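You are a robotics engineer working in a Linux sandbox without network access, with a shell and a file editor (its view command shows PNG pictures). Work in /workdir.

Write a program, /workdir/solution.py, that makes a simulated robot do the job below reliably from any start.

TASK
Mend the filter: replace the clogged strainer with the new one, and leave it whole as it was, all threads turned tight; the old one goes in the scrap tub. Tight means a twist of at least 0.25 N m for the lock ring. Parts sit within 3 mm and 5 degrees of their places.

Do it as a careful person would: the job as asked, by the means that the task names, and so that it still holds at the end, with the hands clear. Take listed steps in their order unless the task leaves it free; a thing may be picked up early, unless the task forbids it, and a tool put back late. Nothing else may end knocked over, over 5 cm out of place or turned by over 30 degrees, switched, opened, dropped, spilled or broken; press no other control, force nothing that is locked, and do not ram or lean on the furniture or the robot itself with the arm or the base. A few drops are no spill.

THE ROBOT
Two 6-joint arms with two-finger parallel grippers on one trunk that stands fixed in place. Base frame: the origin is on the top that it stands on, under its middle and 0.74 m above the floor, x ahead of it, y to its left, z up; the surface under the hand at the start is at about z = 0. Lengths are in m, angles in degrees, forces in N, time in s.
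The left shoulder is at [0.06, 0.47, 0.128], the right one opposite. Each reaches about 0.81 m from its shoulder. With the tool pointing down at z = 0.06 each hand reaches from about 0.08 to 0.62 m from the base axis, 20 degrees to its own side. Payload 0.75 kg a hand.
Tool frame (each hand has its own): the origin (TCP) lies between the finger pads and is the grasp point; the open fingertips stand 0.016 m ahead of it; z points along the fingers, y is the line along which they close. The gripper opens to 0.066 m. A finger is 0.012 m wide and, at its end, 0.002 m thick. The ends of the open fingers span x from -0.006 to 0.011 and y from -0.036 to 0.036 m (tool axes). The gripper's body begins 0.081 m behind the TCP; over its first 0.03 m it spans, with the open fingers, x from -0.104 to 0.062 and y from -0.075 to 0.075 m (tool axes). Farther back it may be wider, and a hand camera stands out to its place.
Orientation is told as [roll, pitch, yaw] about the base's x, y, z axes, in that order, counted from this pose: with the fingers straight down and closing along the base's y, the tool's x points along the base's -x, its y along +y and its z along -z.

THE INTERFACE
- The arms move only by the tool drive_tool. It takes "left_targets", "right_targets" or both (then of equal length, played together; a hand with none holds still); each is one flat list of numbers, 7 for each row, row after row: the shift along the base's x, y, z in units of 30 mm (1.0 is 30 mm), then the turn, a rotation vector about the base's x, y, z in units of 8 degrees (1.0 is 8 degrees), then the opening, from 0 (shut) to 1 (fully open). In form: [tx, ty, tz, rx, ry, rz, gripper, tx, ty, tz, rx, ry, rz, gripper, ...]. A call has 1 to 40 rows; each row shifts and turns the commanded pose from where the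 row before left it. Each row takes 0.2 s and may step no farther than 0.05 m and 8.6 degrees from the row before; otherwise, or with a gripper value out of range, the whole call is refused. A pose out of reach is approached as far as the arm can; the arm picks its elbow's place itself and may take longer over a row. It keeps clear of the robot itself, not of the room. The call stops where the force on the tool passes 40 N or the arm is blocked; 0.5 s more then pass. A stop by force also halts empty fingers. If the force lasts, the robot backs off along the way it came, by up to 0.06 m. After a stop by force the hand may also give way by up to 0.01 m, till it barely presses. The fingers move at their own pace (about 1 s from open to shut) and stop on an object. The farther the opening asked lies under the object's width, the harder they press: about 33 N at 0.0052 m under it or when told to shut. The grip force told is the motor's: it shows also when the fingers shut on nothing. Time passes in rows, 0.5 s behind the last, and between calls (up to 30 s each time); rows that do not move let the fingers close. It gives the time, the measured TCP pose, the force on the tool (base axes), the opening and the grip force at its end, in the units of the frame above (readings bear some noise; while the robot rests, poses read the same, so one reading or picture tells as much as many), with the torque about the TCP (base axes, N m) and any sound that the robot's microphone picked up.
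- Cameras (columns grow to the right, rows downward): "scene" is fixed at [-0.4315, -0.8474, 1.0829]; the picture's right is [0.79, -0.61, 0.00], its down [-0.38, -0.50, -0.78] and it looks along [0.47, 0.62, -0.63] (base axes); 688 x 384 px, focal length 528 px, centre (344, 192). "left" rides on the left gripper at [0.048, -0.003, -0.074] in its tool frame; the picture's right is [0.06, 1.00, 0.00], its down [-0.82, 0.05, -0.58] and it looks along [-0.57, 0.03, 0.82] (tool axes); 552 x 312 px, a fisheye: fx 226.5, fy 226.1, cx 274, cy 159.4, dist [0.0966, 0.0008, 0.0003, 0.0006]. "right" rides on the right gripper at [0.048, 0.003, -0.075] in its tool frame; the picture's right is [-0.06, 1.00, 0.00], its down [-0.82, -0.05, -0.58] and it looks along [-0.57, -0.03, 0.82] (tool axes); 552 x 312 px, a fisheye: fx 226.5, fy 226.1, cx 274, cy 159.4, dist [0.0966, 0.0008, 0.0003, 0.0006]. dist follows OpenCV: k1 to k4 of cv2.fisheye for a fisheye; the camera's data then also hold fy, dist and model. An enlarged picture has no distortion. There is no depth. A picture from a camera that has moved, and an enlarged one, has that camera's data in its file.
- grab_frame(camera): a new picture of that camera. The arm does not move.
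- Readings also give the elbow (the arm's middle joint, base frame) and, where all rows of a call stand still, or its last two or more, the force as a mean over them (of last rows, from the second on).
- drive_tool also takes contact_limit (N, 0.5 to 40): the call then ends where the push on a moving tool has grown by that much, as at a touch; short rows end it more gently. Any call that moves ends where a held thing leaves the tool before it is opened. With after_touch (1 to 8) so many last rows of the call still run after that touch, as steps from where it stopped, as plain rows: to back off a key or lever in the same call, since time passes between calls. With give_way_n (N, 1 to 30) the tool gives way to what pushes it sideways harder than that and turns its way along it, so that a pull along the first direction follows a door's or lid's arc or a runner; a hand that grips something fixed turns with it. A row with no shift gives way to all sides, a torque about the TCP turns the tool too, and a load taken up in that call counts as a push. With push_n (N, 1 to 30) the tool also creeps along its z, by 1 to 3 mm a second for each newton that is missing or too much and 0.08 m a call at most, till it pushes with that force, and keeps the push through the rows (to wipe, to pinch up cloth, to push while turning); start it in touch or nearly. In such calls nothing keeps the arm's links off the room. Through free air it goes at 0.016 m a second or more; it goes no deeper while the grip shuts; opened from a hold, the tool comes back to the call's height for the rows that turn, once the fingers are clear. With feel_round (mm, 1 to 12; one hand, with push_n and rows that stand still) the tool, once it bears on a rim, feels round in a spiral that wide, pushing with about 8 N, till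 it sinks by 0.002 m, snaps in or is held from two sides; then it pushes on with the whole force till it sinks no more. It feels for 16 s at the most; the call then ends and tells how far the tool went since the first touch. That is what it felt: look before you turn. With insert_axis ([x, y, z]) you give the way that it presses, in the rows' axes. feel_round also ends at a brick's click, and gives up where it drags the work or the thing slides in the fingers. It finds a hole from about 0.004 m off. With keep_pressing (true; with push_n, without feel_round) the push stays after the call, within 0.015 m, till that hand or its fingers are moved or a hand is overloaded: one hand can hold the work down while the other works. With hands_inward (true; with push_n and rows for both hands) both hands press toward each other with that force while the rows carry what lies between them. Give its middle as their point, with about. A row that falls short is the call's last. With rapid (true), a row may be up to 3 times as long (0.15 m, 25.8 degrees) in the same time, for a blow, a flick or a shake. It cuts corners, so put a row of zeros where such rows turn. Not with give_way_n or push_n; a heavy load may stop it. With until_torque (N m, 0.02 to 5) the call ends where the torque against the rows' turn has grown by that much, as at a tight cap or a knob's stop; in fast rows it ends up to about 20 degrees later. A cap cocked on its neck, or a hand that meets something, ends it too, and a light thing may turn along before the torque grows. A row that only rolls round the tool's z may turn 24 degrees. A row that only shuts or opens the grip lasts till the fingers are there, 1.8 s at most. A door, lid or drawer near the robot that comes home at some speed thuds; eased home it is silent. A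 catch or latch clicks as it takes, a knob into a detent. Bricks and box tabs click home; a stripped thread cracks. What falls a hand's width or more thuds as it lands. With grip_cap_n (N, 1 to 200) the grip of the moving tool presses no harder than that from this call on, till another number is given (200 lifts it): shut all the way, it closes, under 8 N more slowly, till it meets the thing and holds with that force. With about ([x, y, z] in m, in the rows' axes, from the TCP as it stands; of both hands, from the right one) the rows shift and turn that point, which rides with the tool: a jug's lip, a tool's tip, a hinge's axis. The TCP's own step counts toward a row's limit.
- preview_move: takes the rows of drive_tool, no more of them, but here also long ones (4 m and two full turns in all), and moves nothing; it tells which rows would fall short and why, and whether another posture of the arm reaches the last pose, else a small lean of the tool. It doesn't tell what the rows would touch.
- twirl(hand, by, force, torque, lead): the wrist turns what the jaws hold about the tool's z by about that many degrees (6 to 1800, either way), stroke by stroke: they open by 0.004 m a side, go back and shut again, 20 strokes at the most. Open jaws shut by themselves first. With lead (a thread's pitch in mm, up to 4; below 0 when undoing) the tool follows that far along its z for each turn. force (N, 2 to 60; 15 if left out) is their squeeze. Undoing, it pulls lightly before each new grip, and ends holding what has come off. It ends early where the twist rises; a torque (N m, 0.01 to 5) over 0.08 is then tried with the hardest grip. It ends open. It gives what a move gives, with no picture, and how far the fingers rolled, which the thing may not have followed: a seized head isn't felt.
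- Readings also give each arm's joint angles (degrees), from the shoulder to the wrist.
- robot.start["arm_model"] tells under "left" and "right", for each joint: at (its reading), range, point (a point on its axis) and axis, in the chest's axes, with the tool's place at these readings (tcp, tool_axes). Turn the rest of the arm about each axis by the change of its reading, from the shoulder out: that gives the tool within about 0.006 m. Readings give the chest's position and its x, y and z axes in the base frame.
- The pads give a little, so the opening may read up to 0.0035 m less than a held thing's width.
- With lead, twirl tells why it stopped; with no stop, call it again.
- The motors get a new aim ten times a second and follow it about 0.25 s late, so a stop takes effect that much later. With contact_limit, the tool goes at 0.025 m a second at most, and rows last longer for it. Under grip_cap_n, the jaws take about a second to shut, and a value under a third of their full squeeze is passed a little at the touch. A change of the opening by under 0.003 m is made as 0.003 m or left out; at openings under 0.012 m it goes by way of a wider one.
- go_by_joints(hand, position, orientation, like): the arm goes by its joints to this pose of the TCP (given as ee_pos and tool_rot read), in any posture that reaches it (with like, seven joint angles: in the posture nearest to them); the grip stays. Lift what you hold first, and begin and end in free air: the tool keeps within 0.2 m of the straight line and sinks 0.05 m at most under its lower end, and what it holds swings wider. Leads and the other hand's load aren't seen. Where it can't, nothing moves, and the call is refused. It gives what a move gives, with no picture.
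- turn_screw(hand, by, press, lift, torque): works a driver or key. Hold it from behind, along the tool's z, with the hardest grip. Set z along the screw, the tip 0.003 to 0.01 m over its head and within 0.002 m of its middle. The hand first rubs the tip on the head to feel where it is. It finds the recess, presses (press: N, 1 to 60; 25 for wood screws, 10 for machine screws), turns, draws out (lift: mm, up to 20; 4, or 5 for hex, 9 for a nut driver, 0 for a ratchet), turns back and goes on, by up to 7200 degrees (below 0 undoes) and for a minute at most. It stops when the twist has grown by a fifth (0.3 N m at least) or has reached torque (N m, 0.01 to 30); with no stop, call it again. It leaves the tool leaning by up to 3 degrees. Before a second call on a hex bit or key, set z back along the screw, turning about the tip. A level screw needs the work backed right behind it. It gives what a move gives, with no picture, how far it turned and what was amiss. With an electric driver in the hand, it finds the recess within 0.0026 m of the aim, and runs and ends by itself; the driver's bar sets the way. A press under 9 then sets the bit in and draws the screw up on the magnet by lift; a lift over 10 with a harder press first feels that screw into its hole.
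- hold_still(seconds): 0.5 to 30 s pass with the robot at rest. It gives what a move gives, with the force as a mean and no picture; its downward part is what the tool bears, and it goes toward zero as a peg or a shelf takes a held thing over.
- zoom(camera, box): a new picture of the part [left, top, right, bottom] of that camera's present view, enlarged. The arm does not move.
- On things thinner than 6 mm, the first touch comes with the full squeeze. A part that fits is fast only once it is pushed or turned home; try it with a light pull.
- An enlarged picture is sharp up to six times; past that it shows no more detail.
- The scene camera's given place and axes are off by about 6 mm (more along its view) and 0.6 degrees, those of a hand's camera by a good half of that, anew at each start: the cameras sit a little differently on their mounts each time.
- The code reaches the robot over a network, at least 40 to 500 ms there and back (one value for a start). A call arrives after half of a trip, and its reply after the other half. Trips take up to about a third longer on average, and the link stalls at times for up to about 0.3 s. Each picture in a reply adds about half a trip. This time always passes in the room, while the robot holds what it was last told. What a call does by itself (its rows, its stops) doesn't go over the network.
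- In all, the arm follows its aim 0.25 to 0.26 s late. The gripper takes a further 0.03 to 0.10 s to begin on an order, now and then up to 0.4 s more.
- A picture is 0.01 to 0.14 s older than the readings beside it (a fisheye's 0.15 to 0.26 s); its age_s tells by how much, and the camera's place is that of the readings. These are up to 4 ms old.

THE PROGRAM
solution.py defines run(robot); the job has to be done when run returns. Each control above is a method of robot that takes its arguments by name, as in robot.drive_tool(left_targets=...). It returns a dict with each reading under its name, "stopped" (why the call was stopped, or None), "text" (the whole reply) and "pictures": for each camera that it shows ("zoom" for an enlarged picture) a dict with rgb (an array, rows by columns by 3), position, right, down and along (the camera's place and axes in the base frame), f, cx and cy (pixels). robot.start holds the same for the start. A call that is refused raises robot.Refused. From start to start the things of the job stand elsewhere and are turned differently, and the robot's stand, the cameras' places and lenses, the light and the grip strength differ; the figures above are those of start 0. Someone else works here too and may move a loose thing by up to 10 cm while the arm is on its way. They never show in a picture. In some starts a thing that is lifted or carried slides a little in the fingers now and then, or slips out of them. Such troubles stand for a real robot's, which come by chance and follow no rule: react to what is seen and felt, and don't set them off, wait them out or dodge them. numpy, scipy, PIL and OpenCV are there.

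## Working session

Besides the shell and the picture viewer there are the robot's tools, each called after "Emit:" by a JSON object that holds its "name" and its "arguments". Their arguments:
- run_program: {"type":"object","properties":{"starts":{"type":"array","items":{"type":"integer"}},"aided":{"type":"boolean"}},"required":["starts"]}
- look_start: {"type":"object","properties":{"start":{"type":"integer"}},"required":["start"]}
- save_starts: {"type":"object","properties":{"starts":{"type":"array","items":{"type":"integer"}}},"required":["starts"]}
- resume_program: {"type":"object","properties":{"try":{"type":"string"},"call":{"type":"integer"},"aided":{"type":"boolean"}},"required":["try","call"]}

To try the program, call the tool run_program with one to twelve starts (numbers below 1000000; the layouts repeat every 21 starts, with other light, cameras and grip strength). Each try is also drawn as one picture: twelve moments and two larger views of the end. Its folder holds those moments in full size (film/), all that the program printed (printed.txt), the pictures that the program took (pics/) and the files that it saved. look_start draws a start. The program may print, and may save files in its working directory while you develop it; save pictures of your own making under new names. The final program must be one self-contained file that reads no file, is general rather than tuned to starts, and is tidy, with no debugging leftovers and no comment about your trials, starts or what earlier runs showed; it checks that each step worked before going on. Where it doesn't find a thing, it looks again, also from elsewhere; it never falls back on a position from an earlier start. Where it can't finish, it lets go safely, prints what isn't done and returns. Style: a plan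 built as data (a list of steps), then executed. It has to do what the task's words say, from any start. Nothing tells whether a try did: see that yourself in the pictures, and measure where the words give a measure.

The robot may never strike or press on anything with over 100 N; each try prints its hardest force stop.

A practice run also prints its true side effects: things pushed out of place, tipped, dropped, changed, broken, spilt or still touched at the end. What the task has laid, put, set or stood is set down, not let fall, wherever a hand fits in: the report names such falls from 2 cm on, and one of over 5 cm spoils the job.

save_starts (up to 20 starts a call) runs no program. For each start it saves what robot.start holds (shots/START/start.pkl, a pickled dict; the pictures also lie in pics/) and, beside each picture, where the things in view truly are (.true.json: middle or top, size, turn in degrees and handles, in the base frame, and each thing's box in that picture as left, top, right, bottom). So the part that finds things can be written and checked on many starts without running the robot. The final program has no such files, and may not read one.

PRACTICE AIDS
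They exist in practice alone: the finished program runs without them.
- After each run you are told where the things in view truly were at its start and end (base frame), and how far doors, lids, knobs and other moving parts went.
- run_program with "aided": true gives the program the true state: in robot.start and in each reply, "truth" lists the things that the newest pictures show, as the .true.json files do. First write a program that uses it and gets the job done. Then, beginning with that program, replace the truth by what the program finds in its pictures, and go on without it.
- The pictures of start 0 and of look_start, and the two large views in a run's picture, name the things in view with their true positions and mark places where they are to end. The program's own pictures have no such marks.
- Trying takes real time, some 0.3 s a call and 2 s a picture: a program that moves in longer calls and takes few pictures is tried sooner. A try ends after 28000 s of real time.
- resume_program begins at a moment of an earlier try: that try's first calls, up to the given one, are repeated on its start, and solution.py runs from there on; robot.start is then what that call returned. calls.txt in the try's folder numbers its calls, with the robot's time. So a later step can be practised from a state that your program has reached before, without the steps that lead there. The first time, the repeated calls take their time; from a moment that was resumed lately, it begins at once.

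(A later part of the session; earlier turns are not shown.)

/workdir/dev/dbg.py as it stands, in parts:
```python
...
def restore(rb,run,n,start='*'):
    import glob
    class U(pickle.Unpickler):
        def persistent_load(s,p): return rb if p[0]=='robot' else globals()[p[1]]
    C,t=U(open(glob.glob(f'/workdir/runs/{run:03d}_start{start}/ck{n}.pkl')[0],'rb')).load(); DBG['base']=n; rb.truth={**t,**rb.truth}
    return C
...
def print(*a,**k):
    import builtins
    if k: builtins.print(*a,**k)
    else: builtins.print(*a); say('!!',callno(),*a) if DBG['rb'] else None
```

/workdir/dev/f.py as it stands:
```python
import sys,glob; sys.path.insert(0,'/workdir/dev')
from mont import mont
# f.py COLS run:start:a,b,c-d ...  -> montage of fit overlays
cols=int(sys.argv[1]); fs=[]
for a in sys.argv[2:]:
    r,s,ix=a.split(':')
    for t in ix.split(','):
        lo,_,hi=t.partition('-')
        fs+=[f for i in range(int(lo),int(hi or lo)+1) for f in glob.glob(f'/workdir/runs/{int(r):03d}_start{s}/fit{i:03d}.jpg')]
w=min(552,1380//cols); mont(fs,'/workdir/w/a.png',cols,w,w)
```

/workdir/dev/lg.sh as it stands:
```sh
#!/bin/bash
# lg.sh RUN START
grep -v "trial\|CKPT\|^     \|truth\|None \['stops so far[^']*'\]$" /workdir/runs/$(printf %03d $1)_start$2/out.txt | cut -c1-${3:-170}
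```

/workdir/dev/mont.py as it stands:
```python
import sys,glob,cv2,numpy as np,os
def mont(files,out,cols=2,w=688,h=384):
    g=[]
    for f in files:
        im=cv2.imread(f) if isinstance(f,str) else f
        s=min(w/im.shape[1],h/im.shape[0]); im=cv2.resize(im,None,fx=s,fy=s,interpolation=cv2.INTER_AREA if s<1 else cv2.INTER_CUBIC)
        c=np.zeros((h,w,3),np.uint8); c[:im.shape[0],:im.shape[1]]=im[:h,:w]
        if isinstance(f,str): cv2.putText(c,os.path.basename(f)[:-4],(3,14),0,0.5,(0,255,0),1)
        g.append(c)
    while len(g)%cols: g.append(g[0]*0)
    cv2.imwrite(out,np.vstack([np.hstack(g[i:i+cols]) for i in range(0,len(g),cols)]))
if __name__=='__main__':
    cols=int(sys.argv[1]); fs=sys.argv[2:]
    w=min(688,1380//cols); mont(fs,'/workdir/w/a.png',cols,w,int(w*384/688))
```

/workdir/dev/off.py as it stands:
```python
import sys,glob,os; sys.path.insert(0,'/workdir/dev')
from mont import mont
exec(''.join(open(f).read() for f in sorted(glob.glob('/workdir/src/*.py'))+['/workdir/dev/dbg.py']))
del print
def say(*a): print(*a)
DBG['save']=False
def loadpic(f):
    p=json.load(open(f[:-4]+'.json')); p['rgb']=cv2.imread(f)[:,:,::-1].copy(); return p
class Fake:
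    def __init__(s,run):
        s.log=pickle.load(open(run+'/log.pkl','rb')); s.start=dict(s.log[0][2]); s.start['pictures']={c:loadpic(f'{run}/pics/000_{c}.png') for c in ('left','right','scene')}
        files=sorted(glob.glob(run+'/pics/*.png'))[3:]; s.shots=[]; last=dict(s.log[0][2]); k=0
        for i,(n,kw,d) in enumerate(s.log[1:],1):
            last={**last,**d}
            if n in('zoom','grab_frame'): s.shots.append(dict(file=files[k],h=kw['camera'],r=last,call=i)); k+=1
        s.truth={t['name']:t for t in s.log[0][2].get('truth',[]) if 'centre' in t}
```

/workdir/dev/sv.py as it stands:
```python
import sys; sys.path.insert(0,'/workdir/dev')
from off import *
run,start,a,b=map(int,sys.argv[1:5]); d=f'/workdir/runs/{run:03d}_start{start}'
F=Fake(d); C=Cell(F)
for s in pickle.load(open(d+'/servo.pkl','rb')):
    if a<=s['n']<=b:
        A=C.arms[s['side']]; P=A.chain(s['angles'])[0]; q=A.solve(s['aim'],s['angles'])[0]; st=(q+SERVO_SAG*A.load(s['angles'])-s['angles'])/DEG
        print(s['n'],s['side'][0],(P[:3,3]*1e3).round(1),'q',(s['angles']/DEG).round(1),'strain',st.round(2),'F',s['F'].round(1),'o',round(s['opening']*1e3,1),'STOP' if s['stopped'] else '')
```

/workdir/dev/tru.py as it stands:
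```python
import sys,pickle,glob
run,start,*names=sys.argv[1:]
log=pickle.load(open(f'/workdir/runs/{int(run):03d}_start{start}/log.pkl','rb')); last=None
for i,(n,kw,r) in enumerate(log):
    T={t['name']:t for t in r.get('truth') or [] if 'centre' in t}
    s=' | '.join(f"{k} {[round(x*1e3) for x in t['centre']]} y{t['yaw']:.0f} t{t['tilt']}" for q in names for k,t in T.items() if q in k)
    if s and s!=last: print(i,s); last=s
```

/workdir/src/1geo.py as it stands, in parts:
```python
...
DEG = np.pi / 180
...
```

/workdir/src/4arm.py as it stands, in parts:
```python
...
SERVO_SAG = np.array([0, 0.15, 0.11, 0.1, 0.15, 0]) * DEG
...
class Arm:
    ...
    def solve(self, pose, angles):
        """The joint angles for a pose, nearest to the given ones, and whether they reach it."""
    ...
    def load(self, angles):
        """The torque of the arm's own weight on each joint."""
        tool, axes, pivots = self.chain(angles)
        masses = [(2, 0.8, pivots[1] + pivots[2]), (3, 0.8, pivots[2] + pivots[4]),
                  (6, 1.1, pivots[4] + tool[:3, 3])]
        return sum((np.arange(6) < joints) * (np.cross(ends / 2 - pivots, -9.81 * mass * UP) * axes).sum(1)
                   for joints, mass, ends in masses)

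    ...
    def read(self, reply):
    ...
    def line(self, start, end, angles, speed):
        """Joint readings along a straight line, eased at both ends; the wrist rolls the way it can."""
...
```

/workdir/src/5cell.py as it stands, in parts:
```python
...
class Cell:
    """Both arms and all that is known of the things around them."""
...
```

```bash
cd /workdir && python3 dev/sv.py 21 0 252 272 | cut -c1-150; dev/lg.sh 21 0 | grep "^\[2[5-7][0-9]\]\|pop" | cut -c1-140;  python3 dev/sv.py 21 5 250 272 | cut -c1-150
```

```text
252 r [ 222.1 -325.7  173.6] q [ 44.8 -34.9 132.5  -3.6  70.3  11. ] strain [ 0.4  -0.76  0.55 -0.51 -0.61  1.15] F [1.6 0.7 0.1] o 42.0 
254 r [ 223.2 -323.6  160.4] q [ 45.5 -33.9 134.4  -4.3  67.5  12.7] strain [ 0.6  -0.05  0.45 -0.48 -0.37  0.66] F [ 1.2 -0.3  0.2] o 42.0 
255 r [ 222.6 -323.6  164.1] q [ 45.8 -34.6 134.3  -4.5  67.7  13. ] strain [ 0.5  -0.77 -0.49 -0.27 -0.36 -0.23] F [ 0.6 -1.3 -3.8] o 42.0 
256 r [ 222.7 -321.8  162. ] q [ 45.8 -33.9 134.1  -4.1  67.6  12. ] strain [-0.08 -0.11 -0.44 -0.39 -0.25  0.02] F [-1.1  0.2 -2.4] o 42.0 
257 r [ 223.  -322.7  163.4] q [ 45.6 -34.2 134.1  -4.1  67.7  11.8] strain [ 0.03 -0.73 -0.43 -0.56 -0.19  0.24] F [ 1.   0.9 -3.1] o 42.0 
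259 r [ 221.4 -323.   146.8] q [ 45.9 -33.5 136.9  -4.4  64.5  12.4] strain [ 0.36 -0.07  0.21 -0.4  -0.    0.28] F [ 1.7 -1.2 -0.4] o 42.0 
261 r [ 222.8 -322.7  149.9] q [ 45.5 -33.8 136.5  -4.1  64.6  12.4] strain [-0.04 -0.91 -0.64 -0.37  0.07  0.3 ] F [ 0.3  0.3 -3.7] o 42.0 
262 r [ 221.6 -322.6  128.8] q [ 46.  -32.2 139.6  -4.6  60.7  12.7] strain [-0.07 -0.37  0.33 -0.18  0.08 -0.35] F [ 1.1 -0.6  0.1] o 42.0 
264 r [ 222.  -322.   132.6] q [ 45.9 -32.7 139.3  -4.3  60.9  12.4] strain [-0.44 -1.11 -0.62 -0.13  0.08 -0.49] F [-0.6  1.2 -4.7] o 42.0 
265 r [ 221.7 -323.4  118.1] q [ 45.5 -31.6 141.4  -4.2  58.1  12.1] strain [-0.43 -0.14  0.39 -0.13 -0.07 -0.28] F [0.5 2.  0.5] o 42.0 
267 r [ 223.2 -323.6  121.7] q [ 45.  -32.2 141.2  -4.   58.2  12. ] strain [ 0.04 -1.1  -0.55 -0.33 -0.17 -0.17] F [-0.3 -0.8 -4.9] o 42.0 
268 r [ 222.1 -323.5  111.8] q [ 45.3 -31.  142.3  -4.2  56.6  12.4] strain [ 0.39 -0.33  0.39 -0.39 -0.    0.19] F [ 0.7 -0.8  1.8] o 42.0 
270 r [ 222.6 -322.6  114.6] q [ 45.7 -31.3 142.   -4.6  56.8  12.8] strain [-0.14 -0.81 -0.67  0.06 -0.04 -0.39] F [ 0.6 -0.1 -4.1] o 42.0 
271 r [ 223.3 -321.   115.9] q [ 45.6 -31.3 141.8  -4.3  56.6  12.6] strain [-0.07 -0.82 -0.45 -0.24  0.1  -0.15] F [-0.7  0.  -2.5] o 61.2 
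272 r [ 212.5 -329.6  172.2] q [ 45.9 -37.9 134.6  -3.6  69.9  11.9] strain [ 0.75 -0.76 -0.33 -0.54 -0.12  0.96] F [ 0.3 -0.1 -1.5] o 61.2 
[253] hover [-1.5 -2.9  9.4] right p [ 223.4 -319.2  175.4]  F [1.6 0.7 0.1] T [-0.05  0.02  0.03] o 42.0
[258] hover [ 0.5 -0.1 -0.9] right p [ 224.3 -316.2  165.1]  F [ 1.   0.9 -3.1] T [ 0.03  0.   -0.06] o 42.0
[260] rise 38 [-1.9 -1.1 -4.6] right p [ 222.7 -316.6  148.4]  F [ 1.7 -1.2 -0.4] T [0.01 0.03 0.03] o 42.0
[263] rise 20 [-1.6 -1.2 -4.5] right p [ 223.  -316.2  130.5]  F [ 1.1 -0.6  0.1] T [ 0.    0.07 -0.04] o 42.0
[266] rise 8 [-1.3 -1.5 -3.1] right p [ 223.4 -317.1  119.8]  F [0.5 2.  0.5] T [ 0.05 -0.02 -0.05] o 42.0
   # 268 drive_tool None ['heard: pop', 'stops so far: 1, the hardest at 49 N']
[269] rise 2 [-1.2 -1.3 -1.9] right p [ 223.9 -317.2  113.5]  F [ 0.7 -0.8  1.8] T [-0.04  0.06  0.07] o 42.0
250 r [ 337.9 -160.8  185.1] q [ 46.8  -9.1 116.    4.4  37.3  -9.7] strain [-0.55 -0.28 -0.66 -0.44  0.03 -0.36] F [1.8 3.  0.2] o 24.0 
252 r [ 335.7 -157.   168.3] q [ 47.3  -7.6 117.5   4.8  34.8  -9.3] strain [-0.17  0.57 -0.69 -0.55  0.1  -0.6 ] F [ 0.7 -0.2  0.9] o 24.0 
253 r [ 337.8 -156.7  177.3] q [ 47.2  -8.3 116.9   4.6  35.   -9.1] strain [-0.73 -0.38 -1.49 -0.56 -0.1  -0.76] F [-0.1 -0.2 -2.3] o 24.0 
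254 r [ 337.4 -157.7  169.9] q [ 47.2  -7.7 117.5   4.5  34.6  -9.4] strain [-0.72  0.46 -0.69 -0.44  0.1  -0.93] F [-0.4  0.5  0.1] o 24.0 
255 r [ 336.7 -156.5  173.9] q [ 47.3  -8.  117.    4.7  35.2  -9.4] strain [-0.15 -0.54 -1.26 -0.51 -0.23 -0.88] F [-0.4 -1.  -2.9] o 24.0 
257 r [ 337.6 -156.1  175.9] q [ 47.4  -8.1 116.9   4.1  34.9  -9.5] strain [-0.26 -0.39 -1.19 -0.13 -0.26 -0.83] F [ 0.2  0.3 -2.3] o 24.0 
258 r [ 338.2 -154.8  173.1] q [ 47.2  -7.6 117.    5.2  34.5  -9.6] strain [-0.66  0.44 -1.24 -0.76  0.14 -0.66] F [-1.7 -0.4 -1.2] o 24.0 
259 r [ 338.1 -155.9  173.8] q [ 47.2  -7.8 116.9   4.6  34.8  -9.6] strain [-0.11 -0.47 -1.18 -0.8   0.16 -0.68] F [ 1.6  0.6 -2.1] o 24.0 
261 r [ 336.9 -156.6  158.5] q [ 47.3  -6.9 118.9   4.9  32.2 -10.1] strain [-0.12  0.53 -0.61 -0.71  0.09 -0.72] F [ 0.4 -0.5  1.7] o 24.0 
263 r [ 337.2 -156.   160.2] q [ 47.3  -6.9 118.7   4.8  32.4 -10.2] strain [-0.17 -0.6  -1.31 -0.61 -0.09 -0.61] F [ 0.2  0.2 -2.2] o 24.0 
264 r [ 336.6 -156.4  140.7] q [ 47.3  -5.4 121.1   5.6  28.7 -10.8] strain [-0.54  0.44 -0.49 -0.5  -0.08 -0.8 ] F [-1.   0.9  1.8] o 24.0 
266 r [ 337.1 -155.4  142.8] q [ 47.4  -5.5 120.9   5.6  28.7 -10.8] strain [-0.58 -0.71 -1.28 -0.63 -0.08 -0.84] F [ 0.2  0.5 -2.1] o 24.0 
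267 r [ 337.  -156.   128.9] q [ 47.3  -4.4 122.6   6.1  25.8 -11.5] strain [-0.76  0.4  -0.58 -0.44  0.34 -0.8 ] F [-0.3  1.2  2. ] o 24.0 
269 r [ 337.4 -156.1  132.4] q [ 47.3  -4.7 122.1   5.6  26.5 -11.1] strain [-0.79 -0.6  -1.2   0.05 -0.08 -1.21] F [-0.4 -0.2 -2.3] o 24.0 
270 r [ 336.6 -155.3  124.6] q [ 47.2  -4.  123.2   7.4  24.6 -12.3] strain [-0.75  0.51 -0.63 -0.74  0.38 -0.68] F [-0.8 -0.1  1.6] o 24.0 
272 r [ 337.  -156.3  125.1] q [ 47.2  -4.1 123.1   7.   24.9 -11.7] strain [-0.69 -0.69 -0.61 -0.08 -0.09 -1.4 ] F [ 0.   1.3 -1.5] o 24.0 
```

```bash
cd /workdir && python3 - <<'E'
import pickle
for s,a,b in((0,258,276),(12,0,0),(5,220,232)):
    log=pickle.load(open(f'runs/021_start{s}/log.pkl','rb'))
    for i in range(a,b):
        n,kw,r=log[i]; T={t['name']:t for t in r.get('truth') or [] if 'centre' in t}
        if n=='drive_tool': print(s,i,[round(T[k]['centre'][2]*1e3,1) for k in('filter lid','red magnet','lock ring') if k in T],r['right_ee_pos'][2],r['right_force'])
print(T['filter lid'])
E
grep -h "est-true" runs/021_start*/out.txt | head -40; dev/lg.sh 21 12 | grep "^\[[0-9]*\] \(rise\|hover\)\|!!\|==" | cut -c1-120
```

```text
0 259 [128.0, 103.0, 105.0] 0.1468 [1.7, -1.2, -0.4]
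0 261 [131.0, 107.0, 108.0] 0.1499 [0.3, 0.3, -3.7]
0 262 [110.0, 85.0, 87.0] 0.1288 [1.1, -0.6, 0.1]
0 264 [114.0, 89.0, 91.0] 0.1326 [-0.6, 1.2, -4.7]
0 265 [99.0, 75.0, 76.0] 0.1181 [0.5, 2.0, 0.5]
0 267 [103.0, 78.0, 80.0] 0.1217 [-0.3, -0.8, -4.9]
0 268 [93.0, 70.0, 70.0] 0.1118 [0.7, -0.8, 1.8]
0 270 [96.0, 73.0, 73.0] 0.1146 [0.6, -0.1, -4.1]
0 271 [39.0, 70.0, 20.0] 0.1159 [-0.2, 1.0, -1.4]
0 272 [39.0, 70.0, 20.0] 0.1722 [0.3, -0.1, -1.5]
0 274 [39.0, 70.0, 20.0] 0.2079 [-0.3, -4.2, -3.0]
0 275 [39.0, 70.0, 20.0] 0.2081 [0.3, -1.1, -0.5]
5 220 [134.0, 110.0, 111.0] 0.1579 [-0.5, -0.1, -3.8]
5 221 [112.0, 88.0, 89.0] 0.1362 [0.0, -1.0, 0.8]
5 223 [114.0, 90.0, 91.0] 0.1379 [2.1, 1.9, -1.9]
5 224 [102.0, 77.0, 78.0] 0.1251 [-0.5, 0.3, -0.1]
5 226 [103.0, 79.0, 80.0] 0.1268 [-2.8, -2.9, -3.1]
5 227 [95.0, 70.0, 72.0] 0.1186 [0.7, 0.3, 0.0]
5 229 [95.0, 70.0, 71.0] 0.1184 [0.9, 0.2, 0.0]
5 230 [95.0, 70.0, 71.0] 0.1183 [0.6, -1.1, 1.0]
5 231 [95.0, 70.0, 71.0] 0.1697 [0.4, 0.0, -3.0]
{'name': 'filter lid', 'centre': [0.361, -0.276, 0.095], 'size': [0.05, 0.05, 0.039], 'yaw': -138.0, 'tilt': 0, 'foot_top_z': [0.075, 0.114]}
      est-true [-0.4 -0.3  0.1] tilt 1 0.6
      est-true [-0.2 -0.4 -0.2] tilt 0 0.3
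      est-true [ 0.5 -0.5 -0.3] tilt 1 0.4
      est-true [0.2 0.3 0. ] tilt 0 0.1
      est-true [0.3 0.5 0.1] tilt 88 88.3
      est-true [0.4 0.5 1.2] tilt 90 89.8
      est-true [0.  0.1 0.2] tilt 1 0.8
      est-true [ 0.  -0.2  0.2] tilt 0 0.0
      est-true [0.5 0.1 1.5] tilt 1 1.1
      est-true [ 0.8 -0.2  1.3] tilt 0 0.4
      est-true [-0.6 -0.8  0. ] tilt 91 90.7
      est-true [-0.7 -1.  -0.1] tilt 90 90.1
      est-true [-1.  -0.7  1.1] tilt 0 0.3
      est-true [-1.5 -0.4  1.4] tilt 0 0.3
      est-true [-0.1 -0.1  0.7] tilt 0 0.3
      est-true [0.6 0.1 0.4] tilt 0 0.3
      est-true [ 0.3 -0.5  1.3] tilt 0 0.1
      est-true [-0.2 -1.4 -1. ] tilt 91 90.6
      est-true [-0.3 -1.7 -0.9] tilt 90 90.1
      est-true [-0.9 -1.3  0.4] tilt 1 0.8
      est-true [-0.4 -0.4  0.7] tilt 0 0.1
== 0 find the things call 0
== 1 undo the ring and take off the lid with the magnet call 18
!! 111 Trying to undo the ring and take off the lid with the magnet: the left arm was stopped: stopped in row 16 (left h
[194] hover [4.9 1.6 4.5] right p [ 272.1 -297.3  169.8]  F [ 3.1  2.8 -0.5] T [-0.03  0.03 -0.01] o 42.2
[199] hover [ 0.8 -0.5  0.5] right p [ 269.3 -299.6  165.7]  F [ 1.6  0.1 -3.4] T [ 0.01  0.02 -0.02] o 42.2
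[201] rise 38 [ 1.3 -0.9 -1.5] right p [ 270.3 -298.7  150.8]  F [-0.6 -0.6  0.7] T [-0.07  0.06  0.03] o 42.2
[204] rise 20 [ 0.8 -1.3 -1.5] right p [ 270.1 -299.4  132.8]  F [-0.1 -0.1  0.1] T [-0.07  0.05  0.01] o 42.2
[207] rise 8 [ 0.4 -0.6 -1.9] right p [ 270.3 -298.8  120.4]  F [-1.   0.5  0.1] T [-0.02  0.03  0.01] o 42.2
[210] rise 2 [ 0.2  0.4 -1.8] right p [ 269.6 -298.   114.5]  F [ 0.2 -0.3  3.4] T [-0.14  0.03 -0.07] o 42.2
== 2 take out the sheath call 214
[234] hover [4.7 5.4 9.5] right p [ 278.6 -173.6  183.9]  F [2.6 3.6 0.4] T [-0.05  0.04 -0.01] o 22.4
[239] hover [ 1.7 -0.4  0.3] right p [ 276.5 -178.1  174.7]  F [ 1.9  3.  -0.5] T [0.   0.03 0.02] o 22.4
[241] rise 38 [-1.8 -0.2 -2.7] right p [ 274.4 -176.9  158.6]  F [ 1.1 -0.1  2.1] T [ 0.03 -0.06  0.  ] o 22.4
[244] rise 20 [ 0.4 -0.7 -1.8] right p [ 276.5 -177.9  141.5]  F [-0.2 -1.   1.2] T [-0.08  0.01 -0.02] o 22.4
[247] rise 8 [ 0.9 -0.1 -1.6] right p [ 276.6 -176.7  129.7]  F [-1.3 -0.1  1.7] T [-0.06  0.1   0.04] o 22.4
[250] rise 2 [ 0.1  1.2 -0.7] right p [ 276.3 -176.7  124.6]  F [-1.  -0.7  4.3] T [-0.21  0.09 -0.03] o 22.4
== 3 lay the clogged strainer in the tub call 254
[272] hover [ 1.2  3.2 11.8] left p [171.1 235.7  98.4]  F [-1.7  3.1 -0.9] T [-0.03 -0.01  0.01] o 36.0
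[275] hover [-0.3  0.   0. ] left p [168.6 232.5  88. ]  F [-0.1  2.3 -0.9] T [-0.07 -0.03  0.03] o 36.0
[277] rise 43 [-0.9  1.1 -1.5] left p [168.  233.3  73.4]  F [ 0.5 -0.9  0.9] T [ 0.01 -0.01 -0.01] o 36.0
[280] rise 20 [-1.7  2.2 -0.1] left p [167.  234.2  52.4]  F [ 0.8 -0.7  0.4] T [ 0.05  0.02 -0.05] o 36.0
[283] rise 8 [-1.2  1.1 -0.3] left p [167.4 233.2  39.8]  F [1.1 0.9 1.4] T [0.   0.01 0.06] o 36.0
[286] rise 2 [0.  1.5 0.1] left p [168.9 233.3  34.4]  F [ 0.  -0.3  0.5] T [0.01 0.01 0.  ] o 36.0
== 4 put the new strainer in call 291
!! 312 Trying to put the new strainer in: the new strainer is not seen over the canister
!! 327 Trying to put the new strainer in: the new strainer is not seen over the canister
!! 370 Trying to put the new strainer in: the right arm was stopped: stopped in row 20 (right hand): the held thing left
!! 370 GAVE UP 4
```

```bash
cd /workdir && dev/lg.sh 21 12 150 | sed -n '/== 4/,$p'; python3 dev/tru.py 21 12 strainer | sed 's/clogged strainer[^|]*|//; s/| clogged.*//' | awk '$1>=291' | uniq -f1 | head -50
```

```text
== 4 put the new strainer in call 291
  fit112 c294 R new strainer 0.93  [0.3 0.3 0.3] [-0. -0.] 0.1s
  fit113 c296 R new strainer 0.92  [-0.1 -0.2 -0. ] [-0.  0.] 0.1s
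  fit114 c298 R new strainer 0.91  [0.2 0.2 0.1] [0. 0.] 0.1s
  fit115 c300 R new strainer 0.94  [ 0.  -0.4 -0.3] [-0.  -0.1] 0.1s
  fit116 c304 R new strainer 0.93  [-0.1  0.1  0.4] [0.  0.1] 0.1s
[307] reached right p [ -30.3 -239.2   27.9] miss [-0.2  1.7  1. ] [ 0.7  0.2 -0. ] F [-1.9  1.6 -0.4] T [-0.02  0.   -0.06] o 54.4
  fit117 c312 R new strainer 0.84  [-0.2  1.1  0.5] [-0. -0.] 0.1s
  fit118 c312 R canister 0.00 FAIL [0. 0. 0.] [0. 0.] 0.0s
!! 312 Trying to put the new strainer in: the new strainer is not seen over the canister
  fit119 c319 L canister 0.62  [-0.   1.7 -0.2] [-0.1 -0.1] 0.5s
  fit120 c321 L tub 0.60  [ 1.4 -0.7  0.3] [0.1 0. ] 0.4s
  fit121 c324 R board 0.94  [ 0.6 -0.2  0.2] [0.1 0.1] 0.4s
  fit122 c327 R new strainer 0.80  [-0.1 -0.1  0.7] [ 0.  -0.4] 0.1s
  fit123 c327 R canister 0.00 FAIL [0. 0. 0.] [0. 0.] 0.0s
!! 327 Trying to put the new strainer in: the new strainer is not seen over the canister
  fit124 c334 L canister 0.61  [ 0.   0.2 -0.3] [-0.  -0.1] 0.5s
  fit125 c336 L tub 0.58 FAIL [0. 0. 0.] [0. 0.] 0.4s
  fit126 c338 L tub 0.60 FAIL [0. 0. 0.] [0. 0.] 1.0s
  fit127 c341 L tub 0.59 FAIL [0. 0. 0.] [0. 0.] 1.0s
  fit128 c344 L tub 0.56 FAIL [0. 0. 0.] [0. 0.] 1.0s
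  fit129 c349 L tub 0.29 FAIL [0. 0. 0.] [0. 0.] 0.9s
  fit130 c354 L tub 0.58 FAIL [0. 0. 0.] [0. 0.] 1.1s
  fit131 c355 L tub 0.23 FAIL [0. 0. 0.] [0. 0.] 1.0s
  fit132 c365 R tub 0.90  [-41.9   7.6  -9.9] [-0.3  0.1] 0.3s
  fit133 c368 R board 0.94  [ 0.2 -0.5  0.1] [0.1 0. ] 0.4s
   # 370 drive_tool stopped in row 20 (right hand): the held thing left the tool; the commanded pose is now the measured one ['heard: thud', 'stopped 
!! 370 Trying to put the new strainer in: the right arm was stopped: stopped in row 20 (right hand): the held thing left the tool; the commanded pose 
!! 370 GAVE UP 4
294 strainer [32, -245, 19] y-93 t90
308 strainer [32, -245, 18] y-94 t90
309 strainer [32, -245, 55] y-94 t90
310 strainer [32, -246, 71] y-94 t90
311 strainer [199, 64, 188] y98 t4
312 strainer [199, 64, 189] y98 t4
317 strainer [247, -406, 298] y156 t101
320 strainer [247, -406, 299] y155 t101
321 strainer [247, -406, 299] y155 t101 
322 strainer [247, -406, 299] y155 t100 
323 strainer [222, -301, 305] y165 t100 
324 strainer [222, -301, 305] y165 t100
325 strainer [234, -404, 301] y151 t100
326 strainer [205, 47, 195] y96 t4
327 strainer [205, 47, 195] y97 t3
328 strainer [205, 47, 194] y97 t3
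329 strainer [204, 47, 194] y97 t3
332 strainer [237, -410, 296] y156 t101
333 strainer [237, -410, 297] y156 t101
336 strainer [237, -410, 297] y156 t101 
342 strainer [237, -410, 297] y155 t101 
345 strainer [237, -411, 298] y155 t101 
357 strainer [222, -302, 302] y166 t100 
359 strainer [126, -330, 300] y-179 t100 
361 strainer [237, -187, 289] y134 t85 
363 strainer [100, -233, 299] y-165 t99 
367 strainer [222, -299, 300] y166 t100 
369 strainer [236, -402, 299] y152 t99 
370 strainer [228, -173, 27] y155 t90 
```

```bash
cd /workdir && python3 - <<'E'
import pickle,numpy as np
from scipy.spatial.transform import Rotation as R
log=pickle.load(open(f'runs/021_start12/log.pkl','rb'))
for i in range(307,371):
    n,kw,r=log[i]; T={t['name']:t for t in r.get('truth') or [] if 'centre' in t}
    if n=='drive_tool' and 'right_targets' in kw and 'strainer' in T:
        M=R.from_euler('xyz',r['right_tool_rot'],degrees=True).as_matrix()@np.diag([-1,1,-1.])
        print(i,r['time_s'],((np.array(T['strainer']['centre'])-r['right_ee_pos'])@M*1e3).round(1),r['right_opening'],r['right_finger_force'],np.round(r['right_joint angles']).astype(int),len(kw['right_targets'])//7)
E
```

```text
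307 588.0 [64.3  9.9 13.3] 0.0544 0.1 [116  -4   0 138  -8  47 -57] 3
308 589.6 [63.6  9.1 14.3] 0.036 18.3 [116  -4   0 138  -8  47 -57] 1
309 591.7 [63.5  9.7 13.9] 0.036 18.4 [116 -10   0 134  -7  56 -59] 7
310 593.0 [63.6  9.2 13.8] 0.036 18.7 [116 -12   0 133  -6  59 -59] 3
311 602.1 [62.9 -9.9 12.6] 0.036 18.5 [ 77   5   0 115   7 -26  -4] 40
317 615.4 [59.7  0.  12.7] 0.036 18.7 [ 30 -10   0  90  -8 114 -14] 31
323 624.7 [61.  -2.2 11.8] 0.036 18.8 [ 50  -2   0  79  -3 116  -6] 7
325 627.2 [59.1  0.1 12.8] 0.036 18.4 [ 30 -12   0  91  -5 114 -13] 6
326 634.4 [ 62.5 -10.2  12.7] 0.036 18.7 [ 76   2   0 119   6 -28  -4] 32
332 647.3 [59.7  0.2 12.6] 0.036 18.5 [ 30 -12   0  92  -8 114 -13] 31
357 682.5 [60.9 -2.2 12.6] 0.036 18.9 [ 50  -2   0  80  -3 116  -6] 7
359 684.6 [62.8 -2.3 12.1] 0.036 18.9 [ 69 -17   0  95  -2 115  -2] 6
361 687.5 [61.4 -3.7 12.9] 0.036 19.0 [ 59   8   0  65  -1 106   4] 9
363 690.2 [64.4 -2.7 12.9] 0.036 18.9 [ 84   0   0  78  -2 115  -3] 8
367 694.8 [61.4 -2.  12.7] 0.036 18.8 [ 51  -2   0  80  -4 116  -6] 8
369 697.6 [59.7 -0.2 12.8] 0.0357 17.7 [ 30 -12   0  91  -5 114 -12] 7
370 703.0 [297.8 -25.8 -66.8] 0.0 13.4 [ 66  -6   0 112   0   4  -1] 31
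```

View /workdir/runs/021_start12/film.png

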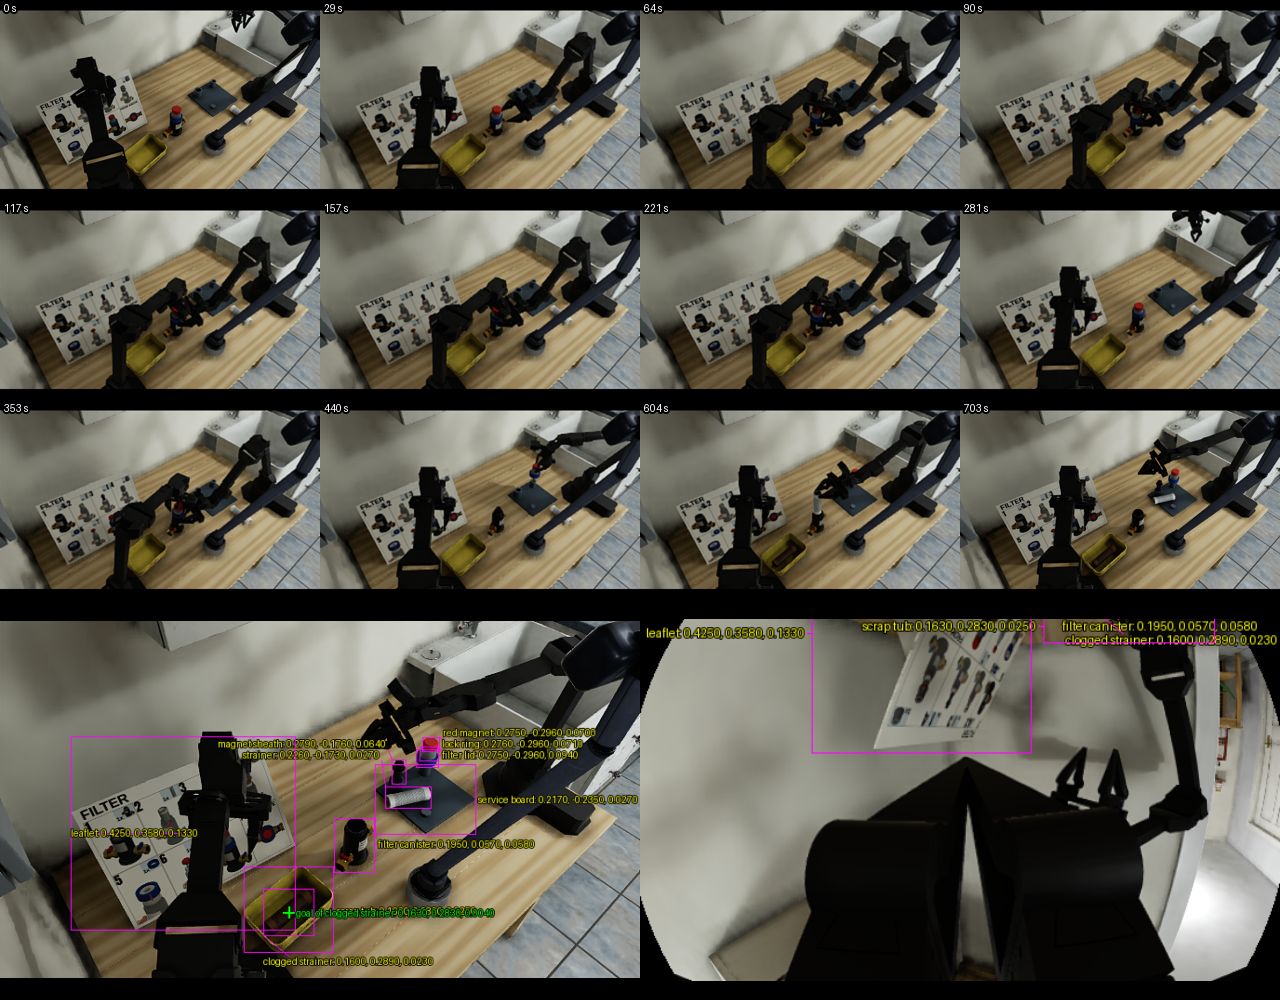

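```bash
cd /workdir && dev/lg.sh 21 5 120 | sed -n '/== 4/,$p' | grep -v "reached" | cut -c1-110 | tail -n +6 | head -70;  dev/lg.sh 21 0 120 | sed -n '/== 4/,$p' | sed -n 7,12p
```

```text
  fit140 c361 R new strainer 0.96  [ 0.3 -0.5  0.1] [ 0. -0.] 0.1s
   # 362 drive_tool None ['hardest press of base, trunk or arm so far: 34 N', 'stops so far: 2, the hardest at
  fit141 c363 R new strainer 0.96  [-0.6 -0.1 -0.1] [ 0. -0.] 0.1s
   # 364 drive_tool None ['hardest press of base, trunk or arm so far: 34 N', 'stops so far: 2, the hardest at
   # 365 drive_tool None ['hardest press of base, trunk or arm so far: 34 N', 'stops so far: 2, the hardest at
   # 366 drive_tool None ['hardest press of base, trunk or arm so far: 34 N', 'stops so far: 2, the hardest at
  fit142 c367 R new strainer 0.97  [-0.1 -0.2  0.3] [ 0. -0.] 0.1s
   # 368 drive_tool None ['hardest press of base, trunk or arm so far: 34 N', 'stops so far: 2, the hardest at
   # 369 drive_tool None ['hardest press of base, trunk or arm so far: 34 N', 'stops so far: 2, the hardest at
   # 370 drive_tool None ['hardest press of base, trunk or arm so far: 34 N', 'stops so far: 2, the hardest at
   # 371 drive_tool None ['hardest press of base, trunk or arm so far: 34 N', 'stops so far: 2, the hardest at
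   # 372 drive_tool None ['hardest press of base, trunk or arm so far: 34 N', 'stops so far: 2, the hardest at
  fit143 c373 R new strainer 0.85  [-0.4 -0.8  0.1] [ 0.4 -0.1] 0.2s
  fit144 c373 R canister 0.79  [ 0.5 -0.  -0.4] [0.  0.1] 0.1s
[373] hover [ 4.  -2.3 11.4] right p [276.9  63.6 257.6]  F [-2.6 -5.7 -2.3] T [ 0.05 -0.02 -0.02] o 36.0
   # 374 drive_tool None ['hardest press of base, trunk or arm so far: 34 N', 'stops so far: 2, the hardest at
  fit145 c375 R new strainer 0.89  [0. 0. 0.] [-0.  0.] 0.2s
  fit146 c375 R canister 0.84  [ 0.5  0.1 -0.4] [-0.  0.] 0.1s
[375] hover [0.6 0.6 0.7] right p [275.   66.1 247. ]  F [2.5 5.1 2.8] T [-0.09  0.01 -0.01] o 36.0
   # 376 drive_tool None ['hardest press of base, trunk or arm so far: 34 N', 'stops so far: 2, the hardest at
  fit147 c377 R new strainer 0.84  [ 0.1  0.  -0.1] [-0.   0.1] 0.2s
  fit148 c377 R canister 0.92  [ 0.1 -0.1 -0.2] [0. 0.] 0.1s
[377] rise 97 [ 0.  -0.1 -3.1] right p [275.1  66.3 230.1]  F [3.5 7.4 2. ] T [-0.04  0.02 -0.02] o 36.0
   # 378 drive_tool None ['hardest press of base, trunk or arm so far: 34 N', 'stops so far: 2, the hardest at
   # 379 drive_tool None ['hardest press of base, trunk or arm so far: 34 N', 'stops so far: 2, the hardest at
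  fit149 c380 R new strainer 0.84  [ 1.   0.1 -0.5] [-0.1  0.6] 0.2s
  fit150 c380 R canister 0.64  [ 0.1 -0.3 -0.2] [0. 0.] 0.6s
[380] rise 45 [-0.   0.6  0. ] right p [275.   66.7 181.3]  F [2.9 6.1 1.1] T [-0.13  0.04 -0.03] o 35.7
   # 381 drive_tool None ['hardest press of base, trunk or arm so far: 34 N', 'stops so far: 2, the hardest at
  fit151 c382 R new strainer 0.83  [ 1.8  0.1 -0.9] [-0.1  1. ] 0.2s
  fit152 c382 R canister 0.62  [ 0.4 -0.1 -0.2] [0. 0.] 0.7s
[382] rise 20 [ 0.6 -0.5  0.8] right p [275.5  66.3 157.1]  F [0.9 5.1 1.3] T [-0.06  0.11  0.01] o 35.7
   # 383 drive_tool None ['hardest press of base, trunk or arm so far: 34 N', 'stops so far: 2, the hardest at
   # 384 drive_tool None ['hardest press of base, trunk or arm so far: 34 N', 'stops so far: 2, the hardest at
  fit153 c385 R new strainer 0.82  [ 0.3  0.1 -0.2] [-0.   0.2] 0.1s
  fit154 c385 R canister 0.58  [-0.2 -0.3  0.1] [-0.  0.] 0.7s
[385] rise 8 [0.3 0.1 0.8] right p [275.2  64.9 145. ]  F [3.5 5.1 0.1] T [-0.02  0.    0.04] o 35.7
   # 386 drive_tool None ['hardest press of base, trunk or arm so far: 34 N', 'stops so far: 2, the hardest at
  fit155 c387 R new strainer 0.83  [ 0.3  0.1 -0.1] [-0.   0.2] 0.1s
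  fit156 c387 R canister 0.59  [ 0.2 -0.1 -0.1] [-0.  0.] 0.7s
[387] rise 2 [0.5 0.9 0.5] right p [275.2  65.9 138.7]  F [ 0.2 -0.2  1.6] T [-0.07  0.07 -0.02] o 35.7
   # 388 drive_tool None ['hardest press of base, trunk or arm so far: 34 N', 'stops so far: 2, the hardest at
   # 389 drive_tool None ['hardest press of base, trunk or arm so far: 34 N', 'stops so far: 2, the hardest at
   # 390 drive_tool None ['hardest press of base, trunk or arm so far: 34 N', 'stops so far: 2, the hardest at
  fit157 c391 R canister 0.75  [-0.4  0.3  0.1] [ 0.  -0.1] 0.2s
  fit158 c391 R new strainer 0.95  [-0.  -0.2  0. ] [ 0.1 -0. ] 0.1s
== 5 put the sheath back call 391
   # 392 drive_tool None ['hardest press of base, trunk or arm so far: 34 N', 'stops so far: 2, the hardest at
   # 393 drive_tool None ['hardest press of base, trunk or arm so far: 34 N', 'stops so far: 2, the hardest at
  fit159 c394 R board 0.82  [ 0.  -0.1  0. ] [-0.  0.] 0.3s
  fit160 c394 R sheath 0.89  [0. 0. 0.] [-0.  0.] 0.1s
   # 395 drive_tool None ['hardest press of base, trunk or arm so far: 34 N', 'stops so far: 2, the hardest at
  fit161 c396 R board 0.83  [ 0.  -0.5  0. ] [0. 0.] 0.3s
  fit162 c396 R sheath 0.87  [ 0.1  0.  -0. ] [-0.   0.1] 0.1s
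   # 397 drive_tool None ['hardest press of base, trunk or arm so far: 34 N', 'stops so far: 2, the hardest at
   # 398 drive_tool None ['hardest press of base, trunk or arm so far: 34 N', 'stops so far: 2, the hardest at
   # 399 drive_tool None ['hardest press of base, trunk or arm so far: 34 N', 'stops so far: 2, the hardest at
   # 400 drive_tool None ['hardest press of base, trunk or arm so far: 34 N', 'stops so far: 2, the hardest at
  fit163 c401 R board 0.82  [-0.1 -0.1  0.2] [-0. -0.] 0.3s
  fit164 c401 R sheath 0.87  [ 0.  0. -0.] [-0.  0.] 0.1s
   # 402 drive_tool None ['hardest press of base, trunk or arm so far: 34 N', 'stops so far: 2, the hardest at
   # 403 drive_tool None ['hardest press of base, trunk or arm so far: 34 N', 'stops so far: 2, the hardest at
   # 404 drive_tool None ['hardest press of base, trunk or arm so far: 34 N', 'stops so far: 2, the hardest at
   # 405 drive_tool None ['hardest press of base, trunk or arm so far: 34 N', 'stops so far: 2, the hardest at
   # 406 drive_tool None ['hardest press of base, trunk or arm so far: 34 N', 'stops so far: 2, the hardest at
   # 407 drive_tool None ['hardest press of base, trunk or arm so far: 34 N', 'stops so far: 2, the hardest at
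   # 408 drive_tool None ['hardest press of base, trunk or arm so far: 34 N', 'stops so far: 2, the hardest at
  fit165 c409 R sheath 0.91  [-1.8  0.9 -0.2] [-0.4 -0.1] 0.2s
  fit166 c409 R canister 0.00 FAIL [0. 0. 0.] [0. 0.] 0.0s
!! 409 Trying to put the sheath back: the sheath is not seen over the canister
  fit123 c360 R canister 0.00 FAIL [0. 0. 0.] [0. 0.] 0.0s
!! 360 Trying to put the new strainer in: the new strainer is not seen over the canister
  fit124 c367 L canister 0.65  [-0.3  0.1 -0.4] [0.2 0. ] 0.5s
  fit125 c369 L tub 0.40 FAIL [0. 0. 0.] [0. 0.] 0.4s
  fit126 c371 L tub 0.45 FAIL [0. 0. 0.] [0. 0.] 0.9s
  fit127 c374 L tub 0.39 FAIL [0. 0. 0.] [0. 0.] 0.9s
```

```bash
cd /workdir && sed -i 's/grep -v "trial.*" /grep -v "trial\\|CKPT\\|^     \\|truth\\|None \\[.hardest\\|None \\[.stops" /' dev/lg.sh && cat dev/lg.sh && python3 dev/f.py 4 21:5:144,148,150,156,165 21:0:122,125 21:5:120
```

```text
#!/bin/bash
# lg.sh RUN START
grep -v "trial\|CKPT\|^     \|truth\|None \[.hardest\|None \[.stops" /workdir/runs/$(printf %03d $1)_start$2/out.txt | cut -c1-${3:-170}
```

View /workdir/w/a.png

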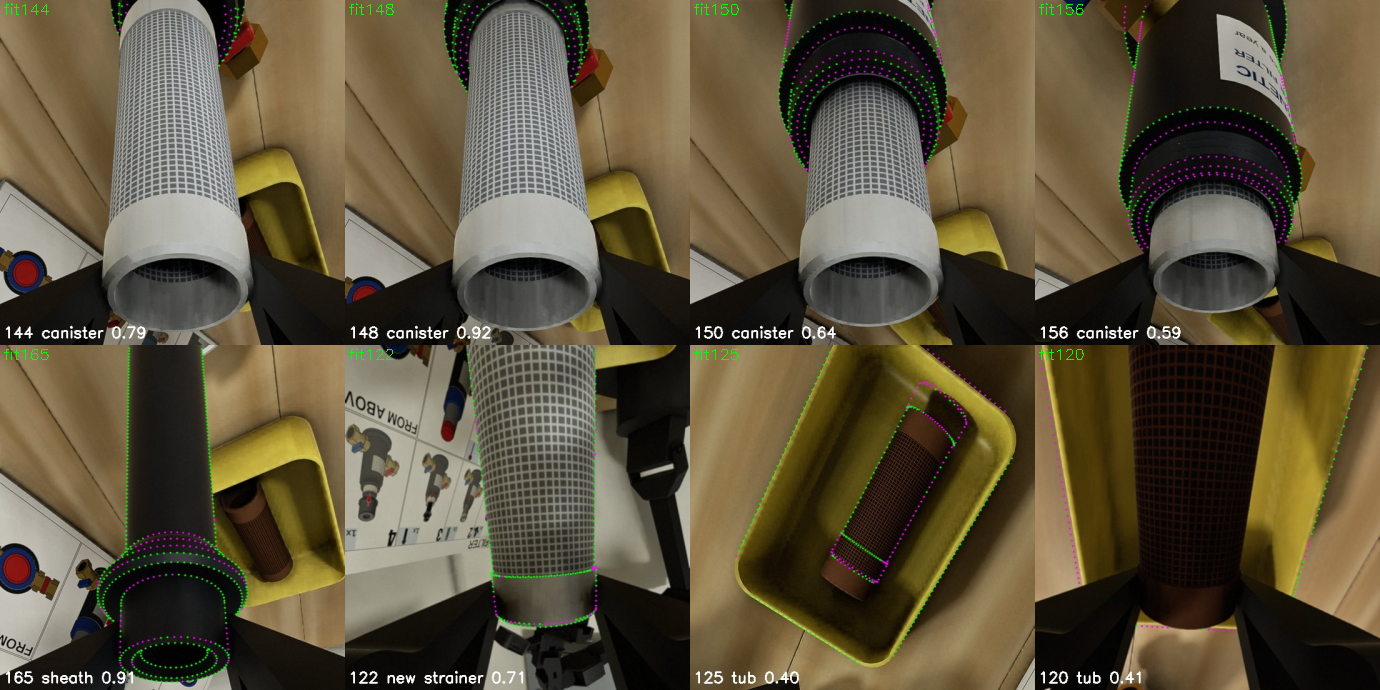

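```bash
cd /workdir && cat > w/s1.py <<'E'
import sys; sys.path.insert(0,'/workdir/dev')
from off import *
import matplotlib; matplotlib.use('Agg'); import matplotlib.pyplot as plt
def data(run,start):
    d=f'/workdir/runs/{run:03d}_start{start}'; F=Fake(d); C=Cell(F); out={'left':[],'right':[]}; prev={}
    for s in pickle.load(open(d+'/servo.pkl','rb')):
        A=C.arms[s['side']]; q=s['angles']; c=A.solve(s['aim'],q)[0]+SERVO_SAG*A.load(q)
        if s['side'] in prev and not s['stopped'] and np.abs(c-q).max()<4*DEG: out[s['side']].append((s['n'],q/DEG,(q-prev[s['side']][0])/DEG,(c-q)/DEG,(c-prev[s['side']][1])/DEG,A.load(q),s['opening']))
        prev[s['side']]=q,c
    return out
if __name__=='__main__':
    D=data(21,int(sys.argv[1])); fig,ax=plt.subplots(5,2,figsize=(16,11))
    for k,side in enumerate(D):
        n=np.arange(len(D[side])); dq=np.array([r[2] for r in D[side]]); st=np.array([r[3] for r in D[side]])
        for j in range(5):
            a=ax[j,k]; a.plot(n[dq[:,j]>.15],st[dq[:,j]>.15,j],'r.',n[dq[:,j]<-.15],st[dq[:,j]<-.15,j],'b.'); m=abs(dq[:,j])<=.15; a.plot(n[m],st[m,j],'.',c='.7',ms=3); a.set_ylim(-1.6,1.6); a.grid(); a.set_ylabel(f'{side} {j}')
    plt.tight_layout(); plt.savefig('/workdir/w/a.png',dpi=80)
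E
python3 w/s1.py 5
```

```text
Traceback (most recent call last):
  File "/workdir/w/s1.py", line 3, in <module>
    import matplotlib; matplotlib.use('Agg'); import matplotlib.pyplot as plt
    ^^^^^^^^^^^^^^^^^
ModuleNotFoundError: No module named 'matplotlib'
```

View /workdir/w/a.png

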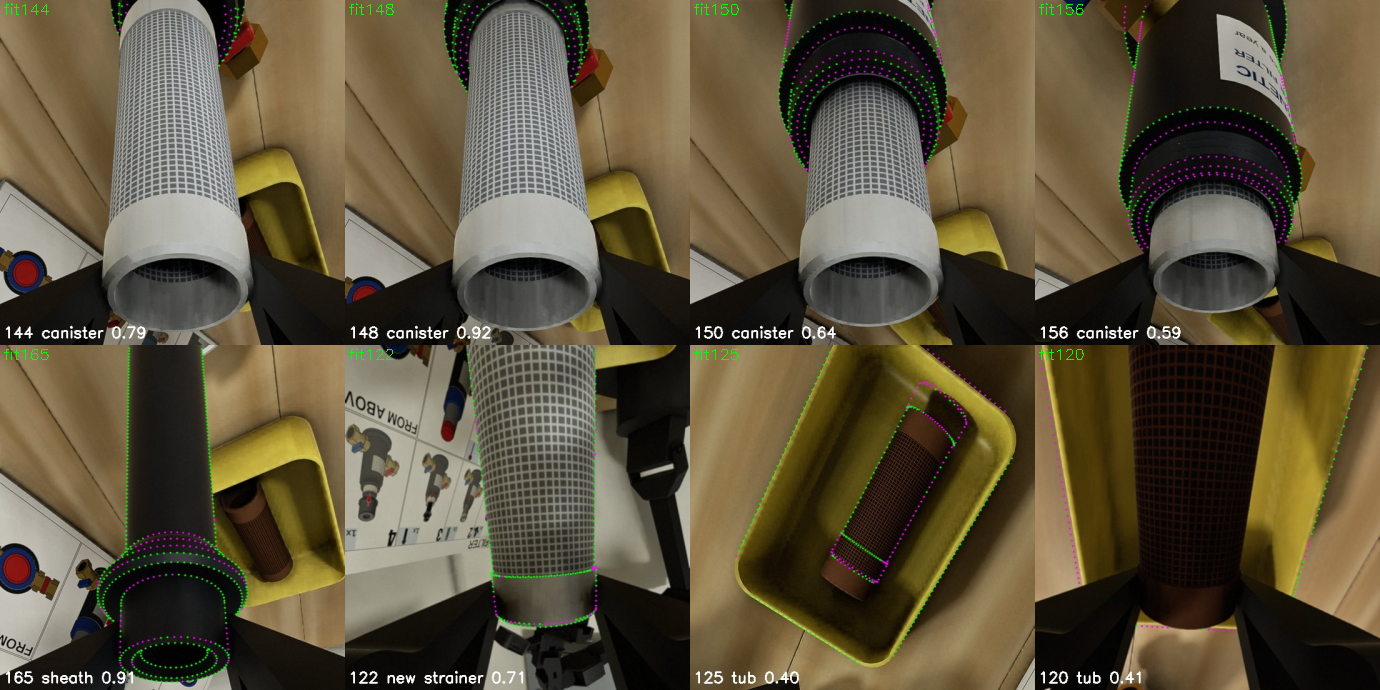

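```bash
cd /workdir && python3 - <<'E'
s=open('w/s1.py').read()
s=s.replace("import matplotlib; matplotlib.use('Agg'); import matplotlib.pyplot as plt\n","")
s=s[:s.index("if __name__")]+'''if __name__=='__main__':
    D=data(21,int(sys.argv[1])); im=np.full((900,1200,3),255,np.uint8)
    for k,side in enumerate(D):
        for j in range(5):
            y0=90+180*j
            for v in(-1,-.5,0,.5,1): cv2.line(im,(600*k,int(y0-v*60)),(600*k+590,int(y0-v*60)),(0,0,0) if v==0 else (220,220,220))
            for i,r in enumerate(D[side]):
                c=(0,0,255) if r[2][j]>.15 else (255,0,0) if r[2][j]<-.15 else (170,170,170)
                cv2.circle(im,(int(600*k+590*i/len(D[side])),int(y0-np.clip(r[3][j],-1.45,1.45)*60)),2,c,-1)
    cv2.imwrite('/workdir/w/a.png',im)
'''
open('w/s1.py','w').write(s)
E
python3 w/s1.py 5
```

```text
(no output)
```

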